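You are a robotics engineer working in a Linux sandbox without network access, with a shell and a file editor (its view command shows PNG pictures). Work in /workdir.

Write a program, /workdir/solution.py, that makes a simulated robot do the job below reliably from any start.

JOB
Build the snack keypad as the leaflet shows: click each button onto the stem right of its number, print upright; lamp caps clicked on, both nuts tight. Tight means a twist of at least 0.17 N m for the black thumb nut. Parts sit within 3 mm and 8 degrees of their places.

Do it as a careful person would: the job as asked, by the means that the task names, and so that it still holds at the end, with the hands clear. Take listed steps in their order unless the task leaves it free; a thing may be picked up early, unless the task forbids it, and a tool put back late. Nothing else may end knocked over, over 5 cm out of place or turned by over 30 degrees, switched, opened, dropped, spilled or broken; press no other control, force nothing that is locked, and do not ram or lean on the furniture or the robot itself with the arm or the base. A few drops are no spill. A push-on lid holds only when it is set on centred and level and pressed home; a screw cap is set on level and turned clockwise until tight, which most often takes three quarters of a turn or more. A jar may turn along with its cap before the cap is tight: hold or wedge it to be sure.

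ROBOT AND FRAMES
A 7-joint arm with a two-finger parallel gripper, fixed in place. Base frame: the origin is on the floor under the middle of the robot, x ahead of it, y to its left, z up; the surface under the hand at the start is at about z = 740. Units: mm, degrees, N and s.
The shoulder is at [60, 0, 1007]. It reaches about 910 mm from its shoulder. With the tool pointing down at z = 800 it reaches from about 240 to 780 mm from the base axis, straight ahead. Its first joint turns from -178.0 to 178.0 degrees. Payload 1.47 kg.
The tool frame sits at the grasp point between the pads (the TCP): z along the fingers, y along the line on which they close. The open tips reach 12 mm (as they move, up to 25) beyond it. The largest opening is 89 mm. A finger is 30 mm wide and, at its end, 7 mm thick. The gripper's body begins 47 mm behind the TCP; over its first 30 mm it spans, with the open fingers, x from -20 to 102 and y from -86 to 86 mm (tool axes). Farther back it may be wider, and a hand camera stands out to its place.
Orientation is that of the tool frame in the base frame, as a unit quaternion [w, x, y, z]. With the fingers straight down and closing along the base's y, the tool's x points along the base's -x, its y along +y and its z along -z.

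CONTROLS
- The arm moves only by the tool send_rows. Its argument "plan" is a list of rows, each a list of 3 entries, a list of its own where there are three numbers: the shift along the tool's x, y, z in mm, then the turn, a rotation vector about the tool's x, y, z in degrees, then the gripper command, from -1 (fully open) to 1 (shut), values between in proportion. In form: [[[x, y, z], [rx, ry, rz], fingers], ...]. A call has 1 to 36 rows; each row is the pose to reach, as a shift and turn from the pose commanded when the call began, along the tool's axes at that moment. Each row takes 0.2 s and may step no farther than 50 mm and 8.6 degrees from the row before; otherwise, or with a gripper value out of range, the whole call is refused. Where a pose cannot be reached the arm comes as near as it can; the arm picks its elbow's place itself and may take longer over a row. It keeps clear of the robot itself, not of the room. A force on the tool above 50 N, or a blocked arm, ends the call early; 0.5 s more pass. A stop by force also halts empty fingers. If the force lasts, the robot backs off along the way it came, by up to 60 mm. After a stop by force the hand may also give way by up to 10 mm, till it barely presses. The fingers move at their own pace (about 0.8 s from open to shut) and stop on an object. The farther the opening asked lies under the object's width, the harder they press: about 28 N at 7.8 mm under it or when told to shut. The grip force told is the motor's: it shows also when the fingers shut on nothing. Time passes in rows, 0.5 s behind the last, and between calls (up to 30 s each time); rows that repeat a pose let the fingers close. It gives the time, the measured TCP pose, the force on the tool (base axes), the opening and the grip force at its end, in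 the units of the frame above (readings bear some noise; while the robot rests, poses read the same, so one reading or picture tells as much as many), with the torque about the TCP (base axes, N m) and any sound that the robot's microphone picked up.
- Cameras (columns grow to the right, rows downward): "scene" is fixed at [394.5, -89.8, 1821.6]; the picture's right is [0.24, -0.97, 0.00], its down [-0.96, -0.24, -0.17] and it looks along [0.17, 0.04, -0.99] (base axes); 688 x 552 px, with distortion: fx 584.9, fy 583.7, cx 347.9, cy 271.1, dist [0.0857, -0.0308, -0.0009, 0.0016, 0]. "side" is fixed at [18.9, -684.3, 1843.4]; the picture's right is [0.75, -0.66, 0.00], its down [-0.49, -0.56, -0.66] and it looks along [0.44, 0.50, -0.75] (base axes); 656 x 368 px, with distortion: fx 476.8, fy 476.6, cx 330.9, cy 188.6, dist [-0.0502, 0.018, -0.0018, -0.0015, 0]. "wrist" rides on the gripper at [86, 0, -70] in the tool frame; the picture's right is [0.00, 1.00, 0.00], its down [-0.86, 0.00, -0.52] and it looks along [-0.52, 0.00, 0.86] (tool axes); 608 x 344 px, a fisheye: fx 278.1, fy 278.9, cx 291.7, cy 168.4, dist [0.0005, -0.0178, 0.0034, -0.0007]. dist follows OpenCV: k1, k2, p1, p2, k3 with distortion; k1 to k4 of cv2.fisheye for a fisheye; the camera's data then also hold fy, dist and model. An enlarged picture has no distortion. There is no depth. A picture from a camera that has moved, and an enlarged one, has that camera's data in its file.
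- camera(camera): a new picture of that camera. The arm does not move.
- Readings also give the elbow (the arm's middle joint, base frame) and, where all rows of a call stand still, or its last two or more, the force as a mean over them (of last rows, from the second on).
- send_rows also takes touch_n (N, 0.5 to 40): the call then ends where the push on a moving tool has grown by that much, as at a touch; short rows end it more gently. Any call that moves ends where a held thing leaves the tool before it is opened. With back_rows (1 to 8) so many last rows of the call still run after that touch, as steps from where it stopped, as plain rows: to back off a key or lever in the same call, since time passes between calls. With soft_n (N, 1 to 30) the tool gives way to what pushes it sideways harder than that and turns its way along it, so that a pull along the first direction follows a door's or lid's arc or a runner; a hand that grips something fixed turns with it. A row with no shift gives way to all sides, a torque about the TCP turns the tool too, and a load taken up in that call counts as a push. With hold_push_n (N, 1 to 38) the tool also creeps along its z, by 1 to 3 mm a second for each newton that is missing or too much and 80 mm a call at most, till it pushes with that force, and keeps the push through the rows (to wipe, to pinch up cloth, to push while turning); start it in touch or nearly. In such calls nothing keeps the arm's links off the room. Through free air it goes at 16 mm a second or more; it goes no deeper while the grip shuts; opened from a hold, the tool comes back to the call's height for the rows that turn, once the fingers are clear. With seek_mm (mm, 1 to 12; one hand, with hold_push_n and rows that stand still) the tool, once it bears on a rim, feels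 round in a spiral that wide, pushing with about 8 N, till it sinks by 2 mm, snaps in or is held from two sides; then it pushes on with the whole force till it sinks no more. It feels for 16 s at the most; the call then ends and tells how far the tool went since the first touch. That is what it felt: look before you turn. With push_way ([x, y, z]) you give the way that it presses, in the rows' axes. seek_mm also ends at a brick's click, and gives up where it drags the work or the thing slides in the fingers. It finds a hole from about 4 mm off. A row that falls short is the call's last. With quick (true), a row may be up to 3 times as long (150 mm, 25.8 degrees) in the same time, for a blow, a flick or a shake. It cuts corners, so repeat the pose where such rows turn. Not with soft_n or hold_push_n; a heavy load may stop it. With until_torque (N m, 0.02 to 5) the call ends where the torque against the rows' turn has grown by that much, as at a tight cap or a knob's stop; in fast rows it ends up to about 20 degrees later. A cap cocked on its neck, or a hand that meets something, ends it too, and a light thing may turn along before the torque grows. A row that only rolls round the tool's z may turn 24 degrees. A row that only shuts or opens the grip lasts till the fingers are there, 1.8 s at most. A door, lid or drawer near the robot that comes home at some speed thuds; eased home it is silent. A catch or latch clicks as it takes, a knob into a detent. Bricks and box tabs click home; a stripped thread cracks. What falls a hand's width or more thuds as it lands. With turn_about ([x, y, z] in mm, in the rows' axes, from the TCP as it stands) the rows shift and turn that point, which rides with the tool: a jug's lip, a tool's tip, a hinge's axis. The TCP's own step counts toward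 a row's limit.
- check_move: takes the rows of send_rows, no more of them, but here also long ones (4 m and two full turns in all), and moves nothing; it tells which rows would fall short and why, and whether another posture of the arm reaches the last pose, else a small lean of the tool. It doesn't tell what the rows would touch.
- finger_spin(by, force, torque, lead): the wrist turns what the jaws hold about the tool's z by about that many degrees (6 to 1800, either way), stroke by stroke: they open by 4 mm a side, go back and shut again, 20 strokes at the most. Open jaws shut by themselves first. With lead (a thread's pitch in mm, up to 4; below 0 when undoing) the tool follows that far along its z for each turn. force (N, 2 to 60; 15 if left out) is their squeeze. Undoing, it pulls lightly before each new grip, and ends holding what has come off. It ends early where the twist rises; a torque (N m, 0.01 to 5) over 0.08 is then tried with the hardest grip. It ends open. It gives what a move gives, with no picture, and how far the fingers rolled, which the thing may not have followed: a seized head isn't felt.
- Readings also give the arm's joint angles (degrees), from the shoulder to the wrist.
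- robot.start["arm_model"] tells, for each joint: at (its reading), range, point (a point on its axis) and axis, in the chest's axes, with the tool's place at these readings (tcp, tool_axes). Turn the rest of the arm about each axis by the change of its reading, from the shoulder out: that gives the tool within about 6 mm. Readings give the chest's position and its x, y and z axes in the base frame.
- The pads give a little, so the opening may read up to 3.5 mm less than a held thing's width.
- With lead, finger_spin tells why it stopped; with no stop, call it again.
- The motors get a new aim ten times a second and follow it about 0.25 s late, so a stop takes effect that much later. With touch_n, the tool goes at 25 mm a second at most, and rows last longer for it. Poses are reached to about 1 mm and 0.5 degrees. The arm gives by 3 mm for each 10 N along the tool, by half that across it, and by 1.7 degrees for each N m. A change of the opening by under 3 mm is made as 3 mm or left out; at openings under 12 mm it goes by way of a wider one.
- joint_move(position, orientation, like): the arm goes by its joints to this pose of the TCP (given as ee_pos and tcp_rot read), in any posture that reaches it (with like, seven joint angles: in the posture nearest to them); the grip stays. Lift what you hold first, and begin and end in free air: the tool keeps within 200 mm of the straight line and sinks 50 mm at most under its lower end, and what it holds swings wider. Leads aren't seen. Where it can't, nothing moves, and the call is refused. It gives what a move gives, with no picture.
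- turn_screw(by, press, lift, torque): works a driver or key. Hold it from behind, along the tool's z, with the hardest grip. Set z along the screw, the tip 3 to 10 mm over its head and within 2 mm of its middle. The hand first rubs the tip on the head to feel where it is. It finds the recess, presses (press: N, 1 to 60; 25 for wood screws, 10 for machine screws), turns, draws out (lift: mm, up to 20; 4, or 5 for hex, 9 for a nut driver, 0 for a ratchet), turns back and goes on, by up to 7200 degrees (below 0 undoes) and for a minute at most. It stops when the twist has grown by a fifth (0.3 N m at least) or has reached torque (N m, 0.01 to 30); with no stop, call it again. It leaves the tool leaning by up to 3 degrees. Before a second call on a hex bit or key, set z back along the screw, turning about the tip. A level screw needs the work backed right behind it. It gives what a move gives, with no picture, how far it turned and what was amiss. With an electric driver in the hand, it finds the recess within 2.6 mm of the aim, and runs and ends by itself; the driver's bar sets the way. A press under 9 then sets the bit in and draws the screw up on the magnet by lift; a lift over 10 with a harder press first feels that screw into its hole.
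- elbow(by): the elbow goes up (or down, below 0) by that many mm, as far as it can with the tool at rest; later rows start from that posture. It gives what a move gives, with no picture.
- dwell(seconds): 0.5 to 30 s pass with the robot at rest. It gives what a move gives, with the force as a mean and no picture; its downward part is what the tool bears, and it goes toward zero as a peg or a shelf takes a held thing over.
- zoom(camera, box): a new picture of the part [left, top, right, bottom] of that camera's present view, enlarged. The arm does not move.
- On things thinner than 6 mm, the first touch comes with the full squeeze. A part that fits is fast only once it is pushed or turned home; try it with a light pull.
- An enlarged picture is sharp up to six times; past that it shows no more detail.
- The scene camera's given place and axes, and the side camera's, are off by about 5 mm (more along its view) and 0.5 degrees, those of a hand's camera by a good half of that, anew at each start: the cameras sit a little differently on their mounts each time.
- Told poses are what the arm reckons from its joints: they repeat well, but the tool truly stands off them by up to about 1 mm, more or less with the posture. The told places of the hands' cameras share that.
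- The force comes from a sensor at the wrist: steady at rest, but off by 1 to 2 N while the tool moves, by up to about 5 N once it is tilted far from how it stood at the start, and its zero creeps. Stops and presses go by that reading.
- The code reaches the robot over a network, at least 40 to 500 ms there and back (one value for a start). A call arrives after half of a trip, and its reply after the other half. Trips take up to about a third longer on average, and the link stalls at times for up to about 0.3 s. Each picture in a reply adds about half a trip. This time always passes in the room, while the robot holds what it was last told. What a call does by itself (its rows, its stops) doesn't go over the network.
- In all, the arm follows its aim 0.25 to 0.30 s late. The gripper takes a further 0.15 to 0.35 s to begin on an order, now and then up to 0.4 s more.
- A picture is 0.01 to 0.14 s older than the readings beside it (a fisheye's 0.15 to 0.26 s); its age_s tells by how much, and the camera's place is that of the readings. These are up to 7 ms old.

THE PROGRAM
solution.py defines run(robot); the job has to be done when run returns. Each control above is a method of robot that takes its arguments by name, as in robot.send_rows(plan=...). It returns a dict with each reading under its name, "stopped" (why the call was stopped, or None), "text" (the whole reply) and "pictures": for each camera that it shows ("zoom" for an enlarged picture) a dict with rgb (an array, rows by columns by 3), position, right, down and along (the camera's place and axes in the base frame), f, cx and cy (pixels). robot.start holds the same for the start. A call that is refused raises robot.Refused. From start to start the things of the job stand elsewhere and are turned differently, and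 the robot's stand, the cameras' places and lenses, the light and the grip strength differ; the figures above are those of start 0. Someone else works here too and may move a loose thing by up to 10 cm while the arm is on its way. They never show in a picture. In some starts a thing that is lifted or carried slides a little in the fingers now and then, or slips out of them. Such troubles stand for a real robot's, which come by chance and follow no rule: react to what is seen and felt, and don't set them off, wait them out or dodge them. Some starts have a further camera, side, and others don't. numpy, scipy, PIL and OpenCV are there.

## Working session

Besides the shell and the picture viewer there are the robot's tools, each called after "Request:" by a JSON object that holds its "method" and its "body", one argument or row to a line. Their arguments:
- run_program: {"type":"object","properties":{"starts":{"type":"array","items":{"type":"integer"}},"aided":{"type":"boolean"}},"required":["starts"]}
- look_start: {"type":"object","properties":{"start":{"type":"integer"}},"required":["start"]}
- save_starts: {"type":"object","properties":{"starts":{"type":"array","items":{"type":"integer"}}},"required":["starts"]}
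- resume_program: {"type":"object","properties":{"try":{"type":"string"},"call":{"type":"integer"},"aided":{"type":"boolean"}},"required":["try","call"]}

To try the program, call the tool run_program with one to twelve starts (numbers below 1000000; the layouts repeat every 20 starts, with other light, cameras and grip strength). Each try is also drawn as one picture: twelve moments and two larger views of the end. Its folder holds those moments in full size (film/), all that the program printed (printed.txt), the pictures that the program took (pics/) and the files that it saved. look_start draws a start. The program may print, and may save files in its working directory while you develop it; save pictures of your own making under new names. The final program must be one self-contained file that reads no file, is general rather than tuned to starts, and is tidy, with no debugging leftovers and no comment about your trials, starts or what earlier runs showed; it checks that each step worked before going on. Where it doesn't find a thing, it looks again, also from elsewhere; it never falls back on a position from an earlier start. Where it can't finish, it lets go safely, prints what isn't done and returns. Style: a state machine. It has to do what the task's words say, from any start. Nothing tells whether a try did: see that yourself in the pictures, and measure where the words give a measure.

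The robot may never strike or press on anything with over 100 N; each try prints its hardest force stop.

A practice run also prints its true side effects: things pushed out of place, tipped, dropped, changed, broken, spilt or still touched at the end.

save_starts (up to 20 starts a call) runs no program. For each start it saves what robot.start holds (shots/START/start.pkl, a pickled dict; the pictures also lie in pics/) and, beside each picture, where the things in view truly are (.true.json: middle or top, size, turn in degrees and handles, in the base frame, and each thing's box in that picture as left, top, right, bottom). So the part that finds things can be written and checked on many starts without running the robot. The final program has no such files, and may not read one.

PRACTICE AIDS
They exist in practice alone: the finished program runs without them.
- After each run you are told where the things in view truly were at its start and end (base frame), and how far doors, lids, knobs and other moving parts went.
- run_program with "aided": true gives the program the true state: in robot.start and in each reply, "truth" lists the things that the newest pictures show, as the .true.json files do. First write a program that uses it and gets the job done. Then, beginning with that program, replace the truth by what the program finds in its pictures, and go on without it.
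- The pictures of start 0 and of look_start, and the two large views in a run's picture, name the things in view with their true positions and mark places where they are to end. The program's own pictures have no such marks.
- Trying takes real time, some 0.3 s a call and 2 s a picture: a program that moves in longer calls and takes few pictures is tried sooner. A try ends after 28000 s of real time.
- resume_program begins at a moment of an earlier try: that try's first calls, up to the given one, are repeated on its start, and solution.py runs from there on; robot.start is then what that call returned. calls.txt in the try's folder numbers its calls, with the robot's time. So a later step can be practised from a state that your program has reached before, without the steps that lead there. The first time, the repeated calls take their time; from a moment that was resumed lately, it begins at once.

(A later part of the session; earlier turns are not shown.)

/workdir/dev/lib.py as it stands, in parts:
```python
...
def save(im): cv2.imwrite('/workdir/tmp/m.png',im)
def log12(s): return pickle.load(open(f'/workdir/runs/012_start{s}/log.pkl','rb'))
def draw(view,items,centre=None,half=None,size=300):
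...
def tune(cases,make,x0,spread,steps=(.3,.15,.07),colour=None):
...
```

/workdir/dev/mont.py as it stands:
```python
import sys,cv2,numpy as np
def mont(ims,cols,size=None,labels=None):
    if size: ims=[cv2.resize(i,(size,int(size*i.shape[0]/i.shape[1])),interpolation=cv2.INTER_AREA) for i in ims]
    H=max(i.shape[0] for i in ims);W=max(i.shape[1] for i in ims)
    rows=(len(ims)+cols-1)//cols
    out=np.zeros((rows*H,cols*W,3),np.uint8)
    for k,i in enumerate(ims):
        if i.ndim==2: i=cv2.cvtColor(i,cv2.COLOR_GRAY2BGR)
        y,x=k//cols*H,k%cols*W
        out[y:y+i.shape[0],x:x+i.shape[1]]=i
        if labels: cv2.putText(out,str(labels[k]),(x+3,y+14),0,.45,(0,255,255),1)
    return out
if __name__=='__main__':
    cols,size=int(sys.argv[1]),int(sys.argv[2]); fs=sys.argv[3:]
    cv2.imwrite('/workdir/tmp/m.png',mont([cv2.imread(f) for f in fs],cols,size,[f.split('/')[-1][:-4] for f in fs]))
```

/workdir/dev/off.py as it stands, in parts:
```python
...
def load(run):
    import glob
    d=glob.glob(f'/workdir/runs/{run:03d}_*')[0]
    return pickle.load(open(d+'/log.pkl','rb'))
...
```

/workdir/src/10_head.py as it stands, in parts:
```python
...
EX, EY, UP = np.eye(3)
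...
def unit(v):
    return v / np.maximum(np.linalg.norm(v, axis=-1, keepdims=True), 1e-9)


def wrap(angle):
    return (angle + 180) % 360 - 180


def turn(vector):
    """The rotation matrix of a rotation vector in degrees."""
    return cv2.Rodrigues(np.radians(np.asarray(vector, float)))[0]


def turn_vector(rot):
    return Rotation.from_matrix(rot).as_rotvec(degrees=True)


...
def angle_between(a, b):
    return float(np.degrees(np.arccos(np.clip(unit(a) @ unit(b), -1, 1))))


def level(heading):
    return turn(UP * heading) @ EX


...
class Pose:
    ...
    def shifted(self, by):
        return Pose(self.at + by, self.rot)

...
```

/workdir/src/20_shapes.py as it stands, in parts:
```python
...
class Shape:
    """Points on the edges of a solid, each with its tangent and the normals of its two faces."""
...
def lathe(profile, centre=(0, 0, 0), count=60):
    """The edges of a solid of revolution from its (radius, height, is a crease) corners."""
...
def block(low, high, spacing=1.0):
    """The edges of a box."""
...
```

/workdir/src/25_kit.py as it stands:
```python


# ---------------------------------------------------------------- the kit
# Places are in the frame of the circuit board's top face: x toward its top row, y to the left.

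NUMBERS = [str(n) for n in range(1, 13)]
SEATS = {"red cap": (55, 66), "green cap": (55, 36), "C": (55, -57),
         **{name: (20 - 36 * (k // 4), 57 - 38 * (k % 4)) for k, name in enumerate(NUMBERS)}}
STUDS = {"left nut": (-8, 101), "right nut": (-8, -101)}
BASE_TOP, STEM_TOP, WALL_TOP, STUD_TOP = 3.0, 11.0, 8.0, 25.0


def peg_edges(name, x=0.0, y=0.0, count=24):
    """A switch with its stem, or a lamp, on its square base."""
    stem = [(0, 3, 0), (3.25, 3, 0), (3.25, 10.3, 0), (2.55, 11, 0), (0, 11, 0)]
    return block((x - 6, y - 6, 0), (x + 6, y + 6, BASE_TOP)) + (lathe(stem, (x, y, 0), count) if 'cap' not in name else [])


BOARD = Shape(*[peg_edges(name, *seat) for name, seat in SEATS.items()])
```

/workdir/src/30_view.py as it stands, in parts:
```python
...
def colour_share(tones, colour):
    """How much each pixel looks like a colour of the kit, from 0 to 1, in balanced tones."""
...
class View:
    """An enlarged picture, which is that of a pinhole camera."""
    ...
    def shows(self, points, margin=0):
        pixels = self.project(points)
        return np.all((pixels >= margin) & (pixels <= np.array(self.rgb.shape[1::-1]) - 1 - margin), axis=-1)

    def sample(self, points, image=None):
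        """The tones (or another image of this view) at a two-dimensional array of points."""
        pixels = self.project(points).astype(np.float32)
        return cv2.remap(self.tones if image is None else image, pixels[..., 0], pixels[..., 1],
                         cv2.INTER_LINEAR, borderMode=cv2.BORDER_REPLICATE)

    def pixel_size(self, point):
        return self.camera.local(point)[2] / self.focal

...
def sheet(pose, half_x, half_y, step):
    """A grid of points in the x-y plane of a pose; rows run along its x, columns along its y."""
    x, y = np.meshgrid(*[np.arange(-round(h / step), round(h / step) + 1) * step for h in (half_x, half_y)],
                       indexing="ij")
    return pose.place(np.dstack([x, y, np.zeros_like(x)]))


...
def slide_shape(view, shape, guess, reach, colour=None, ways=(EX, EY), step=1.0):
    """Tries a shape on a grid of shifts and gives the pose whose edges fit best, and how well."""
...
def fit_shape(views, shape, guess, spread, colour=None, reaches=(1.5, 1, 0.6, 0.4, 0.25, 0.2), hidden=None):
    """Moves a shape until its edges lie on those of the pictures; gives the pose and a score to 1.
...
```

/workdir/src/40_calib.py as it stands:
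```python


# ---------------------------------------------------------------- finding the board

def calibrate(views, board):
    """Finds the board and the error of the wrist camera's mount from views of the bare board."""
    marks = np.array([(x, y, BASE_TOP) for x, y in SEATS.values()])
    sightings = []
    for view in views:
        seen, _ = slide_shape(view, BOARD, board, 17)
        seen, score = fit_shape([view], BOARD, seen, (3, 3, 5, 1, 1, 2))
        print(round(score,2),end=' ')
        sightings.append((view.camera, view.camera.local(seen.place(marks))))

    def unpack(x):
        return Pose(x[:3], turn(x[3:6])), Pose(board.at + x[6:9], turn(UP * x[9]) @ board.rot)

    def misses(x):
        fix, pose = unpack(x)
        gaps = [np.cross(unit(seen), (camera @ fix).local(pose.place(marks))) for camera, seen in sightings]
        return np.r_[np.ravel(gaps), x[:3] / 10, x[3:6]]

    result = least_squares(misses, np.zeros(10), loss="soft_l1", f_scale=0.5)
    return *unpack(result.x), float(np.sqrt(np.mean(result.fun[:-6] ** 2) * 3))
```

View /workdir/tmp/m.png

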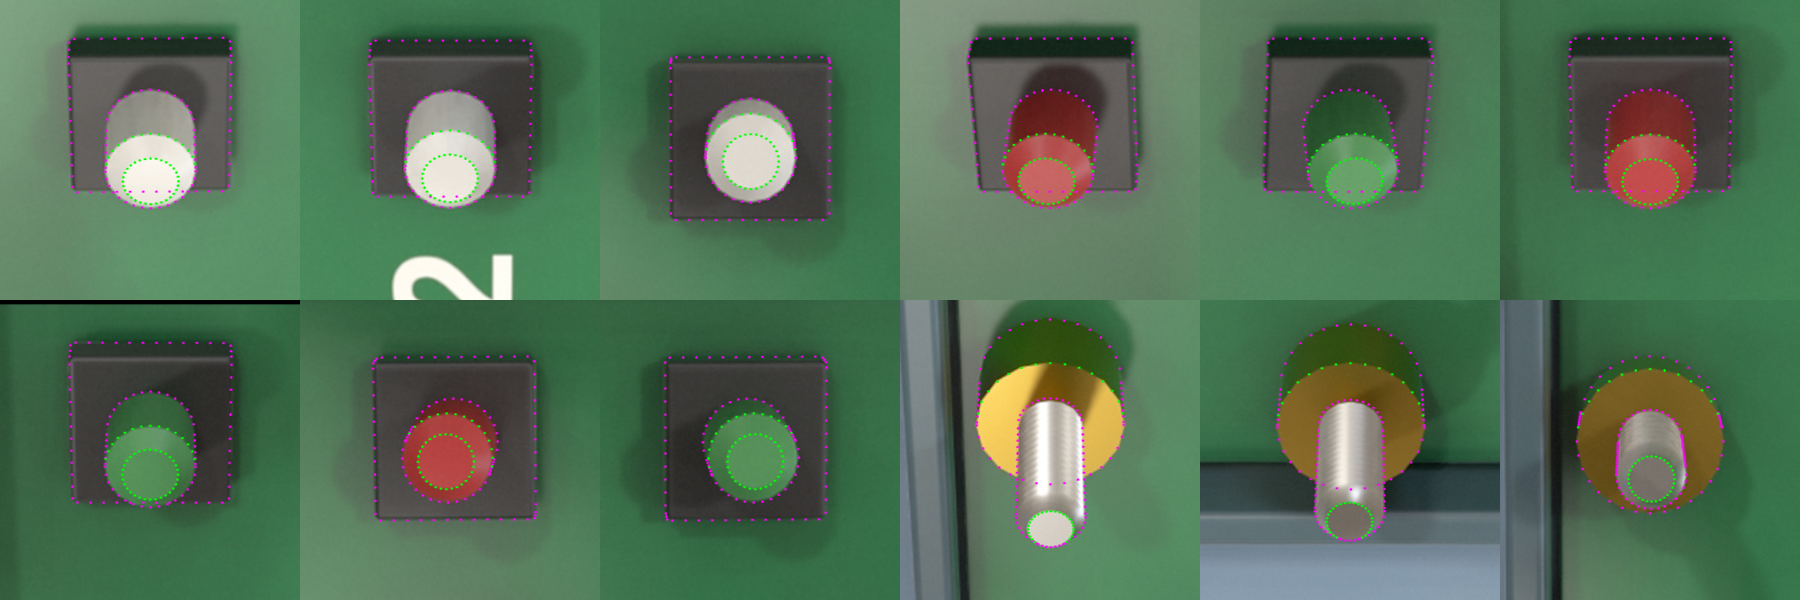

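```bash
cd /workdir; python3 - <<'E'
s=open('src/25_kit.py').read()
a=s.index('BASE_TOP, STEM')
s=s[:a]+'''BASE_TOP, STEM_TOP, WALL_TOP, STUD_TOP = 3.0, 10.0, 8.0, 24.0


def stem_edges(x=0.0, y=0.0, count=32):
    """A stem on its square base."""
    profile = [(0, BASE_TOP, 0), (3.2, BASE_TOP, 0), (3.2, 8.8, 1), (2, STEM_TOP, 1), (0, STEM_TOP, 0)]
    return block((x - 6, y - 6, 0), (x + 6, y + 6, BASE_TOP)) + lathe(profile, (x, y, 0), count)


STEM = Shape(stem_edges())
STUD = Shape(lathe([(0, 0, 0), (7, 0, 0), (7, WALL_TOP, 1), (0, WALL_TOP, 0)], count=32),
             lathe([(0, WALL_TOP, 0), (3, WALL_TOP, 0), (3, 22.4, 0), (2, STUD_TOP, 1), (0, STUD_TOP, 0)], count=32))
BOARD = Shape(*[stem_edges(*seat, count=16) for seat in SEATS.values()])
'''
open('src/25_kit.py','w').write(s)
s=open('src/40_calib.py').read()
s=s.replace("        print(round(score,2),end=' ')\n","")
open('src/40_calib.py','w').write(s)
E
cat > dev/t1.py <<'E'
import sys; sys.path.insert(0,'dev')
from lib import *
L=pickle.load(open('runs/013_start31/log.pkl','rb'))
B=Pose(np.array([660,-20,772.]))
V=[View(l['pic']) for l in L if l['tag']=='board']
for sub in (range(10),(0,1,2,3,4),(0,1,2,3,4,5),(1,2,5,8,9),(0,1,2,5),(3,4,6,7,5)):
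    fix,b,rms=calibrate([V[i] for i in sub],B.shifted(np.array([3,-3,0]))); print(fix.at,turn_vector(fix.rot),b.at-B.at,round(b.yaw,2),round(rms,2))
out={}
for s in (1,25,31,52,19):
    L=log12(s); pl=[t for t in L[0]['truth'] if 'plate' in t['name']][0]['centre']
    B=Pose(np.array([pl[0]-45,pl[1]-285,772.]))
    V=[View(l['pic']) for l in L[7:11]]
    t=time.time(); fix,b,rms=calibrate(V,B.shifted(np.array([6,-7,0]))); print(s,fix.at,turn_vector(fix.rot),b.at-B.at,round(b.yaw,2),round(rms,2))
    out[s]=(fix.at,fix.rot,b.at,b.rot)
    for v in V:
        v.camera=v.camera@fix; p,s=fit_shape([v],BOARD,b,(3,3,5,1,1,2)); print('   ',p.at-b.at,turn_vector(p.rot))
pickle.dump(out,open('tmp/cal.pkl','wb'))
E
python3 dev/t1.py
```

```text
[ 0.28  1.92 -2.79] [0.14 0.27 0.24] [ 0.71 -0.3   0.17] -0.14 0.37
[ 0.23  1.63 -2.63] [0.06 0.34 0.24] [ 0.67 -0.4   0.07] -0.11 0.39
[ 0.04  1.74 -2.87] [0.06 0.37 0.25] [ 0.66 -0.49  0.27] -0.15 0.42
[ 0.87  1.91 -3.22] [0.12 0.13 0.16] [ 0.59 -0.39  0.58] -0.11 0.32
[ 1.07  2.04 -3.48] [0.11 0.08 0.17] [ 0.5  -0.6   0.76] -0.17 0.21
[ 0.26  1.58 -2.65] [0.05 0.29 0.23] [ 0.85 -0.24  0.09] -0.13 0.39
1 [ 2.8  -0.52  0.7 ] [ 0.19 -0.18  0.2 ] [-0.32 -0.8  -0.83] -0.55 0.96
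    [0.33 1.82 0.11] [-0.18 -0.21 -0.38]
    [-0.03 -0.11  0.71] [ 0.02 -0.07 -0.58]
    [-0.28  0.   -0.22] [-0.01  0.24 -0.6 ]
    [ 0.05 -0.43 -0.63] [ 0.32 -0.01 -0.5 ]
25 [-0.59  0.15 -3.06] [-0.49 -0.21  0.36] [ 0.04 -0.59  0.94] -0.44 0.76
    [ 0.49 -1.06  0.48] [-0.09  0.38 -0.63]
    [-0.69  0.58  0.51] [-0.24 -0.09 -0.31]
    [ 0.38  0.51 -0.84] [ 0.52 -0.03 -0.42]
    [-0.04  0.12 -0.  ] [ 0.02  0.41 -0.4 ]
31 [-0.86  1.28 -1.2 ] [-0.06  0.66 -0.72] [ 1.17 -0.   -1.3 ] 0.81 0.58
    [ 0.27 -0.96  0.27] [-0.03 -0.19  0.85]
    [-0.23 -0.04 -0.35] [ 0.04 -0.06  0.73]
    [0.16 0.32 0.  ] [0.2  0.09 0.99]
    [-0.17  0.31  0.48] [-0.22  0.1   0.75]
52 [-1.42  1.13 -3.54] [ 0.07  0.19 -0.32] [-0.38  0.46  0.74] 0.52 0.54
    [-0.34 -0.87  0.16] [-0.19 -0.34  0.43]
    [-0.09  0.33 -0.05] [0.05 0.   0.71]
    [0.3  0.04 0.02] [-0.04 -0.03  0.44]
    [0.05 0.24 0.09] [-0.07 -0.04  0.47]
19 [ 2.78 -1.15  0.38] [ 0.12 -0.53  0.4 ] [ 0.07 -1.43 -0.4 ] -0.89 0.19
    [-0.22  0.06 -0.3 ] [-0.21 -0.23 -0.86]
    [-0.1   0.32  0.56] [-0.07 -0.17 -0.91]
    [ 0.11 -0.03 -0.13] [ 0.06  0.02 -0.8 ]
    [ 0.06 -0.13 -0.2 ] [ 0.52  0.   -0.87]
```

```bash
cd /workdir; cat > dev/t4.py <<'E'
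import sys; sys.path.insert(0,'dev')
from lib import *
cal=pickle.load(open('tmp/cal.pkl','rb'))
def facing(axis):
    axis=unit(np.asarray(axis,float)); return turn(unit(np.cross(UP,axis))*angle_between(UP,axis))
mkb=lambda x:Shape(lathe([(0,-9.5,0),(x[3],-9.5,1),(11,-9.5,1),(11,x[0],1),(x[1],x[2],1),(0,x[2],0)]))
def mkc(x):
    t=np.radians([15,30,45,60,75,90]); return Shape(lathe([(0,-10,0),(x[3],-10,1),(7.5,-10,1),(7.5,x[0],0)]+[(x[1]+(7.5-x[1])*np.cos(a),x[0]+(x[2]-x[0])*np.sin(a),0) for a in t]+[(0,x[2]+.01,0)],count=48))
mkn=lambda x:Shape(lathe([(0,-8.5,0),(x[3],-8.5,1),(11.8,-8.5,1),(11.8,x[0],1),(x[1],x[2],0),(0,x[2],0)]))
K=dict(b=(mkb,(8,9.5,9.5,4.7),11,9.5),c=(mkc,(4,1.5,10,4.5),7.5,10),n=(mkn,(8,10,9,4),12,8.5))
cases={k:[] for k in K}; ims=[]
for s in (1,25,52,19):
    L=log12(s); F=Pose(*cal[s][:2])
    def V(l): v=View(l['pic'],(.12 if s==52 else 0,0)); v.camera=v.camera@F; return v
    for i,l in enumerate(L):
        if not l['tag'].startswith('hover'): continue
        v0,v1=V(L[i-1]),V(l); k='n' if 'nut' in l['tag'] else 'c' if 'cap' in l['tag'] else 'b'
        mk,x,r,h=K[k]; sh=mk(x)
        P=v0.camera.at-UP*190
        T=sheet(Pose(P),7,7,.5); t=v0.sample(T)
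        col='black' if k=='n' else max(('red','green','yellow','blue','white'),key=lambda c:colour_share(t,c).mean())
        hyp=[Pose(P)]+[Pose(P,facing(level(a))) for a in range(0,360,15)]+[Pose(P,facing(level(a)*.45+UP)) for a in range(0,360,45)]
        res=sorted([slide_shape(v0,sh,p,8 if k!='n' else 12,col) for p in hyp],key=lambda r:-r[1])[:5]
        fits=[]
        for p,m in res:
            p,_=fit_shape([v0],sh,p,(2,2,3,8,8,8),col)
            d=unit(p.at-v0.camera.at)
            p,_=slide_shape(v1,sh,p,4,col,ways=(d,v1.camera.rot[:,0]*.5))
            fits.append(fit_shape([v0,v1],sh,p,(2,2,3,8,8,8),col))
        p,sc=max(fits,key=lambda f:f[1])
        cases[k].append([[v1],p])
        print(s,i,col,p.at,round(p.lean),round(sc,2),np.array([m for _,m in res]),np.array([f[1] for f in fits]))
        ims.append(draw(v1,[(sh,p)],p.at,19,180))
save(mont(ims,10))
pickle.dump({k:[(v[0].__dict__|{'camera':(v[0].camera.at,v[0].camera.rot),'tones':None},p.at,p.rot) for v,p in c] for k,c in cases.items()},open('tmp/cases.pkl','wb'))
if len(sys.argv)>1:
  for k in K:
    x=tune(cases[k],K[k][0],K[k][1],(1,1,2,2,2,2))
E
python3 dev/t4.py 1
```

```text
1 13 white [ 677.5  -299.65  756.83] 1 0.42 [0.47 0.41 0.41 0.4  0.4 ] [0.42 0.42 0.42 0.24 0.42]
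1 15 blue [ 761.52 -295.76  754.1 ] 3 0.58 [0.52 0.41 0.41 0.4  0.4 ] [0.57 0.58 0.58 0.57 0.55]
1 18 white [ 675.96 -246.58  757.71] 1 0.42 [0.51 0.41 0.41 0.4  0.4 ] [0.42 0.42 0.42 0.41 0.32]
1 20 white [ 550.03 -241.14  749.73] 90 0.64 [0.59 0.57 0.55 0.51 0.45] [0.64 0.48 0.64 0.49 0.23]
1 24 blue [ 728.3  -194.34  757.15] 1 0.44 [0.52 0.42 0.42 0.42 0.4 ] [0.41 0.39 0.44 0.43 0.4 ]
1 26 black [ 809.46 -134.02  755.21] 0 0.57 [0.76 0.52 0.49 0.48 0.48] [0.55 0.55 0.53 0.57 0.5 ]
1 28 white [ 680.48 -113.61  755.44] 1 0.57 [0.51 0.43 0.42 0.41 0.41] [0.56 0.57 0.56 0.56 0.34]
1 30 yellow [ 759.06 -112.68  760.47] 12 0.46 [0.53 0.42 0.42 0.42 0.42] [0.41 0.41 0.45 0.46 0.46]
1 33 green [610.25 103.7  752.9 ] 91 0.62 [0.75 0.75 0.73 0.7  0.69] [0.5  0.61 0.52 0.62 0.56]
1 35 red [586.98 205.25 751.99] 29 0.68 [0.75 0.72 0.72 0.64 0.63] [0.66 0.61 0.68 0.47 0.65]
1 37 red [586.31 293.07 757.75] 1 0.71 [0.54 0.44 0.43 0.43 0.43] [0.7  0.7  0.71 0.71 0.7 ]
1 40 black [544.62 356.22 749.21] 1 0.69 [0.78 0.51 0.5  0.49 0.49] [0.69 0.66 0.69 0.65 0.65]
25 15 white [ 453.55 -362.23  753.39] 88 0.52 [0.68 0.66 0.46 0.45 0.44] [0.52 0.52 0.23 0.52 0.52]
25 17 yellow [ 627.36 -360.93  754.6 ] 4 0.59 [0.55 0.42 0.41 0.4  0.4 ] [0.58 0.59 0.57 0.34 0.59]
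25 22 blue [ 463.75 -287.08  751.71] 26 0.72 [0.48 0.47 0.47 0.46 0.46] [0.33 0.38 0.33 0.32 0.72]
25 26 black [ 735.05 -241.59  757.53] 7 0.63 [0.76 0.51 0.51 0.49 0.49] [0.61 0.6  0.63 0.62 0.63]
25 28 yellow [ 377.85 -145.08  749.99] 1 0.77 [0.54 0.44 0.43 0.42 0.42] [0.77 0.77 0.76 0.76 0.77]
25 30 red [413.37  43.55 747.74] 93 0.62 [0.73 0.72 0.66 0.59 0.59] [0.5  0.54 0.62 0.62 0.51]
25 32 red [528.52  81.53 758.47] 1 0.64 [0.54 0.43 0.42 0.42 0.42] [0.64 0.64 0.64 0.64 0.64]
25 34 green [404.59 118.74 746.96] 92 0.61 [0.76 0.75 0.75 0.62 0.62] [0.48 0.61 0.6  0.52 0.61]
25 37 black [503.75 291.62 755.09] 7 0.53 [0.76 0.52 0.5  0.5  0.49] [0.52 0.49 0.53 0.53 0.43]
52 12 blue [ 631.75 -403.22  758.3 ] 4 0.66 [0.52 0.41 0.4  0.4  0.39] [0.66 0.66 0.66 0.66 0.66]
52 14 white [ 585.42 -386.85  756.38] 5 0.43 [0.52 0.41 0.4  0.4  0.39] [0.41 0.42 0.4  0.43 0.42]
52 17 yellow [ 630.83 -350.12  763.56] 3 0.52 [0.55 0.41 0.41 0.4  0.4 ] [0.48 0.52 0.48 0.51 0.5 ]
52 19 white [ 575.84 -345.86  758.48] 0 0.44 [0.52 0.41 0.4  0.39 0.39] [0.4  0.36 0.43 0.44 0.35]
52 21 yellow [ 577.91 -298.49  759.21] 0 0.62 [0.55 0.41 0.41 0.41 0.41] [0.62 0.55 0.6  0.6  0.3 ]
52 25 white [ 576.87 -244.    759.87] 1 0.57 [0.51 0.41 0.41 0.41 0.4 ] [0.57 0.55 0.57 0.56 0.55]
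52 27 blue [ 322.63 -240.03  750.74] 0 0.65 [0.55 0.39 0.39 0.39 0.38] [0.65 0.65 0.65 0.65 0.34]
52 29 black [ 724.83 -220.59  758.07] 4 0.65 [0.69 0.54 0.5  0.47 0.46] [0.55 0.52 0.58 0.49 0.65]
52 33 red [402.6  -20.48 746.15] 94 0.7 [0.74 0.73 0.63 0.6  0.6 ] [0.53 0.59 0.7  0.48 0.7 ]
52 35 red [509.54  77.45 757.01] 0 0.79 [0.53 0.42 0.41 0.41 0.41] [0.79 0.79 0.79 0.79 0.79]
52 37 green [433.31 154.16 747.3 ] 93 0.61 [0.7  0.68 0.65 0.64 0.64] [0.61 0.61 0.39 0.53 0.39]
52 40 black [450.72 284.89 752.96] 91 0.73 [0.61 0.59 0.49 0.44 0.43] [0.73 0.72 0.34 0.39 0.36]
19 12 blue [ 731.56 -352.31  763.86] 5 0.37 [0.5  0.42 0.41 0.41 0.41] [0.36 0.29 0.37 0.32 0.28]
19 14 blue [ 528.96 -338.75  757.56] 0 0.7 [0.51 0.41 0.41 0.41 0.4 ] [0.7  0.7  0.7  0.37 0.7 ]
19 20 yellow [ 627.87 -200.24  757.65] 0 0.76 [0.54 0.43 0.42 0.42 0.41] [0.76 0.76 0.76 0.76 0.39]
19 22 blue [ 569.69 -196.11  758.66] 2 0.49 [0.51 0.41 0.41 0.41 0.41] [0.48 0.49 0.48 0.48 0.48]
19 24 blue [ 679.4  -194.66  758.49] 1 0.68 [0.51 0.42 0.42 0.41 0.41] [0.67 0.68 0.68 0.36 0.67]
19 27 white [ 626.45 -132.95  756.32] 0 0.56 [0.48 0.42 0.42 0.42 0.41] [0.56 0.55 0.56 0.54 0.28]
19 29 yellow [404.16 -66.57 749.63] 1 0.82 [0.52 0.44 0.44 0.44 0.43] [0.82 0.49 0.82 0.47 0.5 ]
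19 31 black [789.89 -52.02 755.15] 6 0.71 [0.7  0.54 0.5  0.49 0.48] [0.7  0.71 0.68 0.71 0.68]
19 33 green [559.74  88.85 754.35] 93 0.66 [0.73 0.72 0.72 0.63 0.61] [0.59 0.66 0.55 0.53 0.66]
19 35 red [552.63 150.13 757.37] 2 0.62 [0.54 0.44 0.43 0.43 0.42] [0.59 0.61 0.59 0.62 0.61]
19 37 red [418.18 270.97 746.19] 90 0.67 [0.74 0.74 0.66 0.65 0.63] [0.63 0.59 0.67 0.67 0.51]
19 40 black [465.3  362.43 748.43] 2 0.71 [0.74 0.51 0.5  0.5  0.47] [0.71 0.71 0.7  0.68 0.69]
[8.  9.5 9.8 4.7] 0.628
[8.   9.5  9.8  4.85] 0.635
[8.   9.43 9.73 4.85] 0.64
[ 3.7  0.9 10.   4.8] 0.627
[ 3.7  0.9 10.   4.8] 0.642
[ 3.77  0.9  10.    4.87] 0.643
[ 8.  10.6  9.   4.3] 0.626
[ 8.15 10.45  9.    4.45] 0.629
[ 8.15 10.38  9.    4.45] 0.623
```

View /workdir/tmp/m.png

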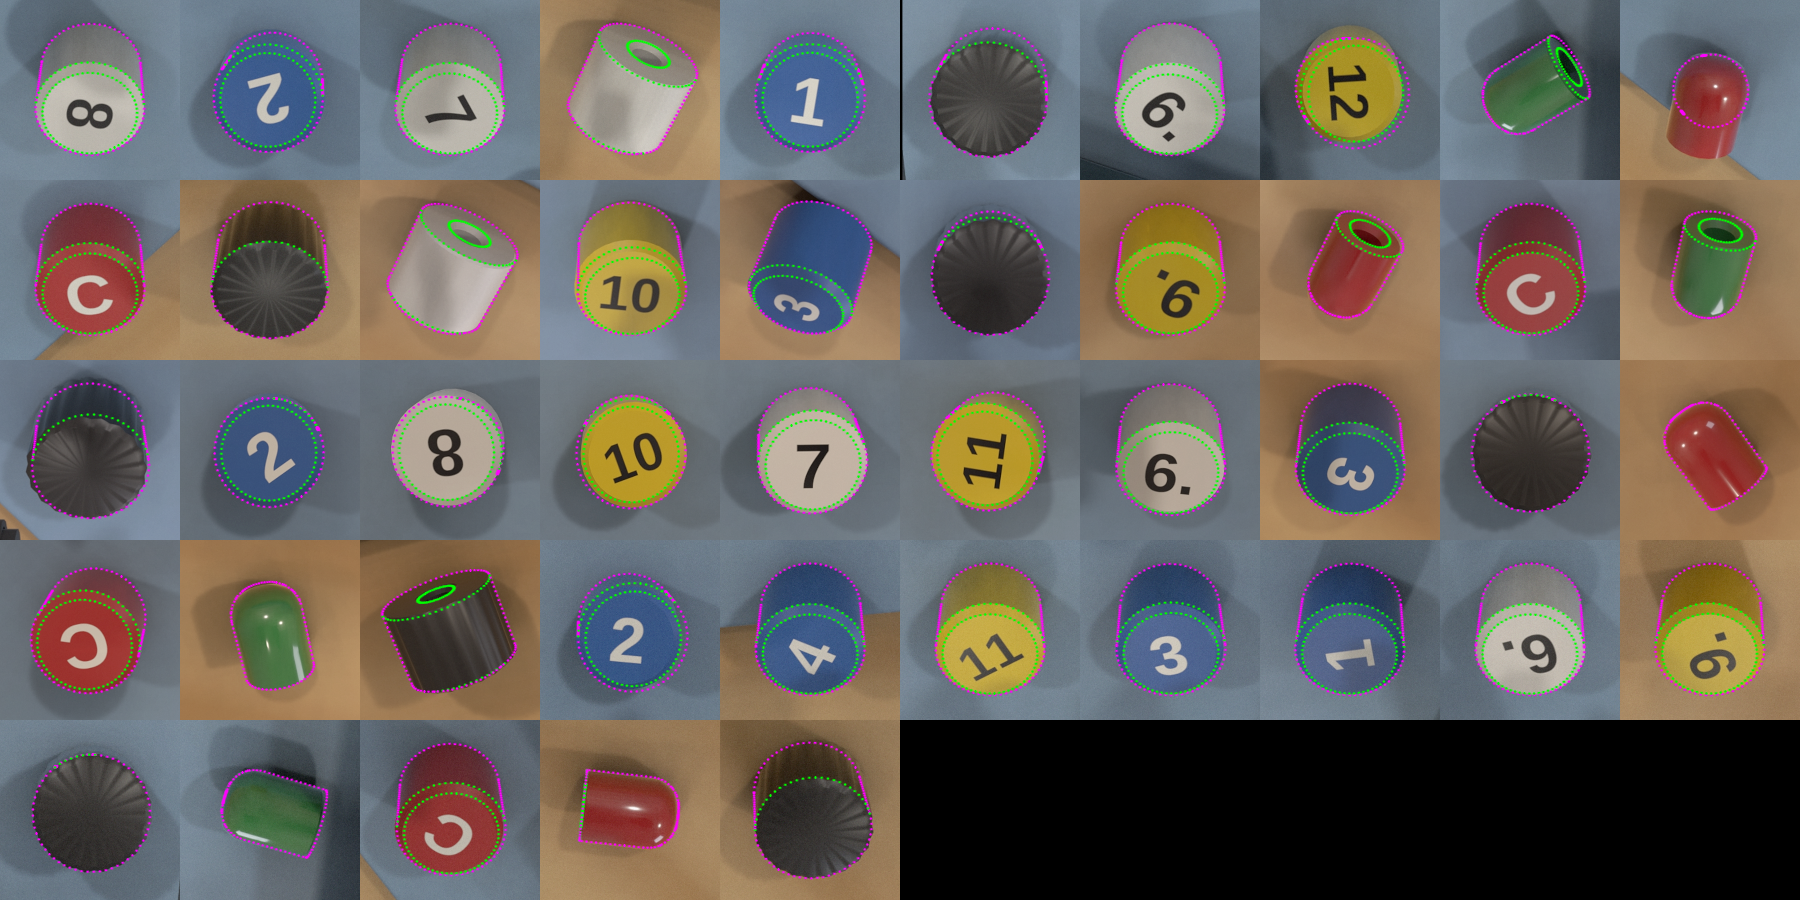

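```bash
cd /workdir; cat >> src/25_kit.py <<'E'


@dataclass(eq=False)
class Kind:
    """A round part. Its frame lies at its middle, z toward its top and x toward the top of its print."""
    name: str
    radius: float
    half: float      # half its height
    straight: float  # its side is straight up to here
    lifts: tuple     # how far over its foot the fingertips may end when it is fitted
    shape: Shape


DOME = [(0.9 + 6.6 * np.cos(a), 3.75 + 6.25 * np.sin(a), 0) for a in np.radians(range(0, 91, 15))]
BUTTON = Kind("button", 11, 9.5, 8, (8,),
              Shape(lathe([(0, -9.5, 0), (4.8, -9.5, 1), (11, -9.5, 1), (11, 8, 1), (9.45, 9.7, 1), (0, 9.7, 0)])))
CAP = Kind("cap", 7.5, 10, 4, (5.5, 7.5),
           Shape(lathe([(0, -10, 0), (4.8, -10, 1), (7.5, -10, 1), *DOME, (0, 10, 0)], count=48)))
NUT = Kind("nut", 11.8, 8.6, 8, (4,),
           Shape(lathe([(0, -8.5, 0), (4.4, -8.5, 1), (11.8, -8.5, 1), (11.8, 8.2, 1), (10.4, 9, 0), (0, 9, 0)])))
E
cat > dev/t5.py <<'E'
import sys; sys.path.insert(0,'dev')
from lib import *
cal=pickle.load(open('tmp/cal.pkl','rb'))
S=[]
for s in (1,25,52,19,31):
    L=log12(s); F=Pose(*cal[s][:2]); T=[t for t in L[0]['truth'] if 'button' in t['name'] and t['tilt']==0]
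    for i,l in enumerate(L):
        if 'button' not in l['tag']: continue
        v=View(l['pic'],(.12 if s==52 else 0,0)); v.camera=v.camera@F
        for t in T:
            P=np.array(t['centre'])+[0,0,.5]
            if not v.shows(P,120) or angle_between(v.camera.at-P,UP)>40: continue
            tt=v.sample(sheet(Pose(P+UP*9),7,7,.5)); col=max(('red','yellow','blue','white'),key=lambda c:colour_share(tt,c).mean())
            p,m=slide_shape(v,BUTTON.shape,Pose(P,turn(UP*(t['yaw']+90))),4,col)
            p,sc=fit_shape([v],BUTTON.shape,p,(2,2,1,.5,.5,.01),col)
            g=v.sample(sheet(p@Pose(UP*9.7),10,10,.1),v.rgb.astype(np.float32).mean(2))[::-1,::-1]
            S.append(dict(g=g,col=col,px=v.pixel_size(P),sc=sc,s=s,i=i))
pickle.dump(S,open('tmp/prints.pkl','wb')); print(len(S))
yy,xx=np.mgrid[-100:101,-100:101]; M=np.hypot(xx,yy)<88
def norm(e):
    g=e['g']; lo,hi=np.percentile(g[M],(5,95)); g=np.clip((g-lo)/(hi-lo),0,1); g=g if e['col'] in('blue','red') else 1-g
    return (np.clip((g-.15)/.7,0,1)*M).astype(np.float32)
C=[]
for e in sorted(S,key=lambda e:e['px']):
    g=norm(e); best=None
    for c in C:
        if c['col']!=e['col']: continue
        r=cv2.matchTemplate(np.pad(g,10),c['mean'],cv2.TM_CCOEFF_NORMED); _,m,_,loc=cv2.minMaxLoc(r)
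        if m>.86 and (best is None or m>best[0]): best=(m,c,loc)
    if best is None: C.append(dict(col=e['col'],mean=g,all=[g],off=[(0,0)]))
    else:
        m,c,loc=best; c['all'].append(np.pad(g,10)[loc[1]:loc[1]+201,loc[0]:loc[0]+201]); c['off'].append((loc[0]-10,loc[1]-10)); c['mean']=np.mean(c['all'],0)
C.sort(key=lambda c:c['col'])
for c in C:
    o=np.median(c['off'],0); c['mean']=cv2.warpAffine(np.mean(c['all'][:8],0),np.float32([[1,0,o[0]],[0,1,o[1]]]),(201,201))
pickle.dump(C,open('tmp/clusters.pkl','wb'))
save(mont([(c['mean']*255).astype(np.uint8) for c in C],7,None,[f"{k} {c['col']} n{len(c['all'])} {np.std(c['off'],0).round()}" for k,c in enumerate(C)]))
E
python3 dev/t5.py
```

```text
135
```

View /workdir/tmp/m.png

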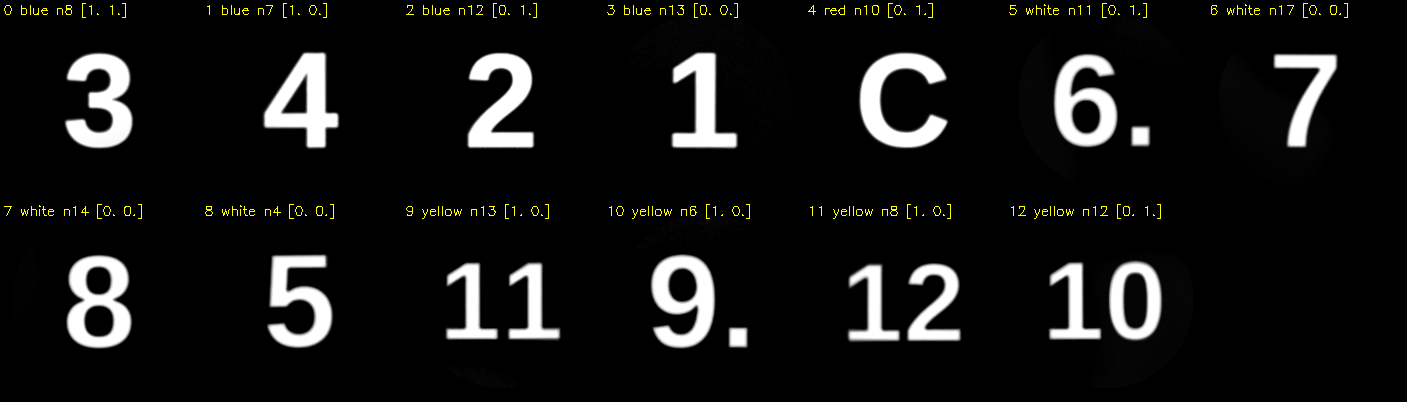

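```bash
cd /workdir; cat > dev/t6.py <<'E'
import sys,textwrap; sys.path.insert(0,'dev')
from lib import *
C=pickle.load(open('tmp/clusters.pkl','rb'))
names=['3','4','2','1','C','6','7','8','5','11','9','12','10']
out={}
for n,c in zip(names,C):
    g=cv2.resize(c['mean'],None,fx=4,fy=4,interpolation=cv2.INTER_CUBIC)
    cs,_=cv2.findContours((g>.5).astype(np.uint8),cv2.RETR_LIST,cv2.CHAIN_APPROX_NONE)
    loops=[]
    for k in cs:
        if cv2.contourArea(k)<800: continue
        a=(cv2.approxPolyDP(k,5.0,True)[:,0]+.5)/4-.5-100
        loops.append(' '.join(f'{int(round(x))},{int(round(-y))}' for x,y in a))
    out[n]=' / '.join(loops)
lines=['','','# The outlines of the prints, as right,up corners in tenths of a mm; a slash starts a new loop.','PRINTS = {']
for n in NUMBERS+['C']:
    w=textwrap.wrap(out[n],104); pre=f'    "{n}": '
    for i,t in enumerate(w): lines.append((pre if i==0 else ' '*len(pre))+'"'+t+(' "' if i<len(w)-1 else '",'))
lines.append('}')
open('src/26_prints.py','w').write('\n'.join(lines)+'\n')
E
python3 dev/t6.py; cat src/26_prints.py
```

```text
# The outlines of the prints, as right,up corners in tenths of a mm; a slash starts a new loop.
PRINTS = {
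    "1": "-8,47 -29,33 -30,18 -27,18 -11,28 -8,28 -8,-31 -10,-33 -30,-33 -31,-45 -23,-47 32,-47 33,-45 32,-33 "
         "14,-33 12,-31 12,46 9,47",
    "2": "-19,44 -30,34 -33,25 -32,21 -16,20 -10,30 1,32 8,28 10,18 5,9 -29,-24 -34,-34 -34,-46 30,-46 30,-32 "
         "-11,-31 -8,-26 17,-5 25,6 29,19 26,34 20,42 11,46 -7,47",
    "3": "-8,47 -18,44 -25,39 -32,29 -33,22 -31,20 -16,20 -10,29 -4,32 3,31 8,27 10,21 9,14 3,9 -10,8 -12,-4 "
         "-10,-7 2,-8 8,-11 12,-17 11,-25 6,-31 -2,-32 -11,-29 -17,-19 -33,-20 -35,-24 -30,-35 -22,-43 -9,-47 "
         "7,-47 22,-41 31,-29 32,-18 29,-9 23,-3 14,1 26,11 29,19 29,27 25,37 18,43 5,47",
    "4": "5,25 5,-12 -19,-13 -18,-8 / 21,48 4,47 1,46 -37,-14 -37,-24 -35,-27 4,-27 5,-45 7,-47 23,-47 24,-28 "
         "35,-27 37,-24 36,-14 25,-13 24,-11 24,46",
    "5": "-28,45 -31,-4 -17,-5 -8,1 1,2 7,-1 11,-5 13,-18 10,-27 2,-33 -9,-32 -19,-22 -33,-24 -32,-30 -25,-39 "
         "-16,-44 0,-46 13,-43 21,-38 28,-28 30,-18 29,-3 21,9 12,14 -1,15 -14,10 -14,30 -11,34 23,34 24,36 24,45",
    "6": "27,-27 27,-44 43,-44 43,-27 / -22,1 -15,0 -11,-2 -7,-7 -5,-14 -8,-27 -12,-31 -17,-33 -27,-30 -31,-26 "
         "-33,-18 -31,-5 / -22,46 -35,41 -45,30 -50,15 -51,-7 -48,-25 -42,-36 -31,-44 -17,-46 -4,-43 5,-36 10,-27 "
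         "11,-15 8,1 3,7 -4,11 -20,12 -34,5 -33,19 -26,31 -15,33 -6,24 8,27 5,36 -1,42 -9,45",
    "7": "29,45 -32,45 -32,34 -30,33 10,33 13,31 -4,4 -12,-12 -18,-32 -18,-46 -1,-45 1,-28 7,-8 30,33",
    "8": "-8,-5 5,-5 12,-12 12,-26 6,-34 -7,-35 -14,-29 -16,-22 -15,-13 / -6,34 4,34 10,28 10,15 4,8 -6,7 -13,14 "
         "-14,27 -11,32 / -11,45 -23,40 -31,29 -31,20 -30,13 -25,7 -17,1 -26,-4 -30,-9 -33,-17 -32,-28 -27,-38 "
         "-18,-44 -5,-46 12,-45 24,-38 30,-27 30,-18 28,-9 23,-3 14,1 26,13 28,20 27,30 23,37 15,43 2,46",
    "9": "27,-27 26,-44 43,-45 43,-27 / -24,33 -18,33 -13,30 -7,19 -9,6 -18,-1 -25,0 -30,2 -35,11 -33,26 -30,30 / "
         "-24,46 -38,43 -47,35 -52,21 -51,7 -45,-5 -34,-12 -19,-12 -7,-5 -6,-11 -8,-22 -11,-28 -19,-33 -29,-32 "
         "-36,-25 -48,-26 -50,-28 -45,-37 -39,-43 -28,-46 -19,-46 -6,-42 5,-30 10,-14 11,11 7,28 2,37 -7,44",
    "10": "29,29 35,28 39,24 42,7 40,-19 36,-25 31,-27 24,-26 21,-23 18,-5 20,22 24,27 / -24,38 -37,38 -55,26 "
          "-54,17 -40,26 -37,24 -36,-12 -37,-26 -55,-28 -55,-37 -7,-37 -5,-36 -6,-28 -20,-28 -23,-26 / 27,39 15,36 "
          "8,26 5,13 4,-7 7,-22 13,-32 21,-37 34,-38 43,-35 51,-26 55,-12 55,9 53,22 48,32 40,38",
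    "11": "26,38 7,25 8,17 22,25 26,24 26,-25 23,-28 7,-28 7,-37 56,-37 56,-28 42,-28 39,-25 39,37 / -37,38 -54,27 "
          "-55,18 -52,17 -40,25 -37,24 -36,-25 -39,-28 -55,-28 -55,-36 -54,-37 -6,-37 -6,-28 -20,-28 -23,-25 -23,37",
    "12": "-37,36 -55,23 -54,16 -40,24 -37,23 -37,-27 -39,-29 -55,-30 -55,-37 -53,-39 -7,-39 -5,-34 -6,-30 -20,-29 "
          "-23,-27 -23,35 / 16,35 8,28 5,18 17,17 22,25 32,27 39,23 41,15 35,4 7,-22 4,-29 4,-38 55,-38 54,-28 "
          "24,-28 21,-26 23,-22 50,4 54,13 52,27 47,33 38,37 27,37",
    "C": "-14,46 -31,37 -40,24 -44,4 -41,-20 -34,-33 -19,-44 -4,-47 19,-45 35,-35 41,-26 42,-20 26,-15 20,-24 "
         "12,-30 1,-32 -11,-29 -19,-22 -23,-12 -24,2 -23,14 -15,27 -3,32 6,32 15,29 25,17 39,20 41,24 34,36 22,44 "
         "8,47",
}
```

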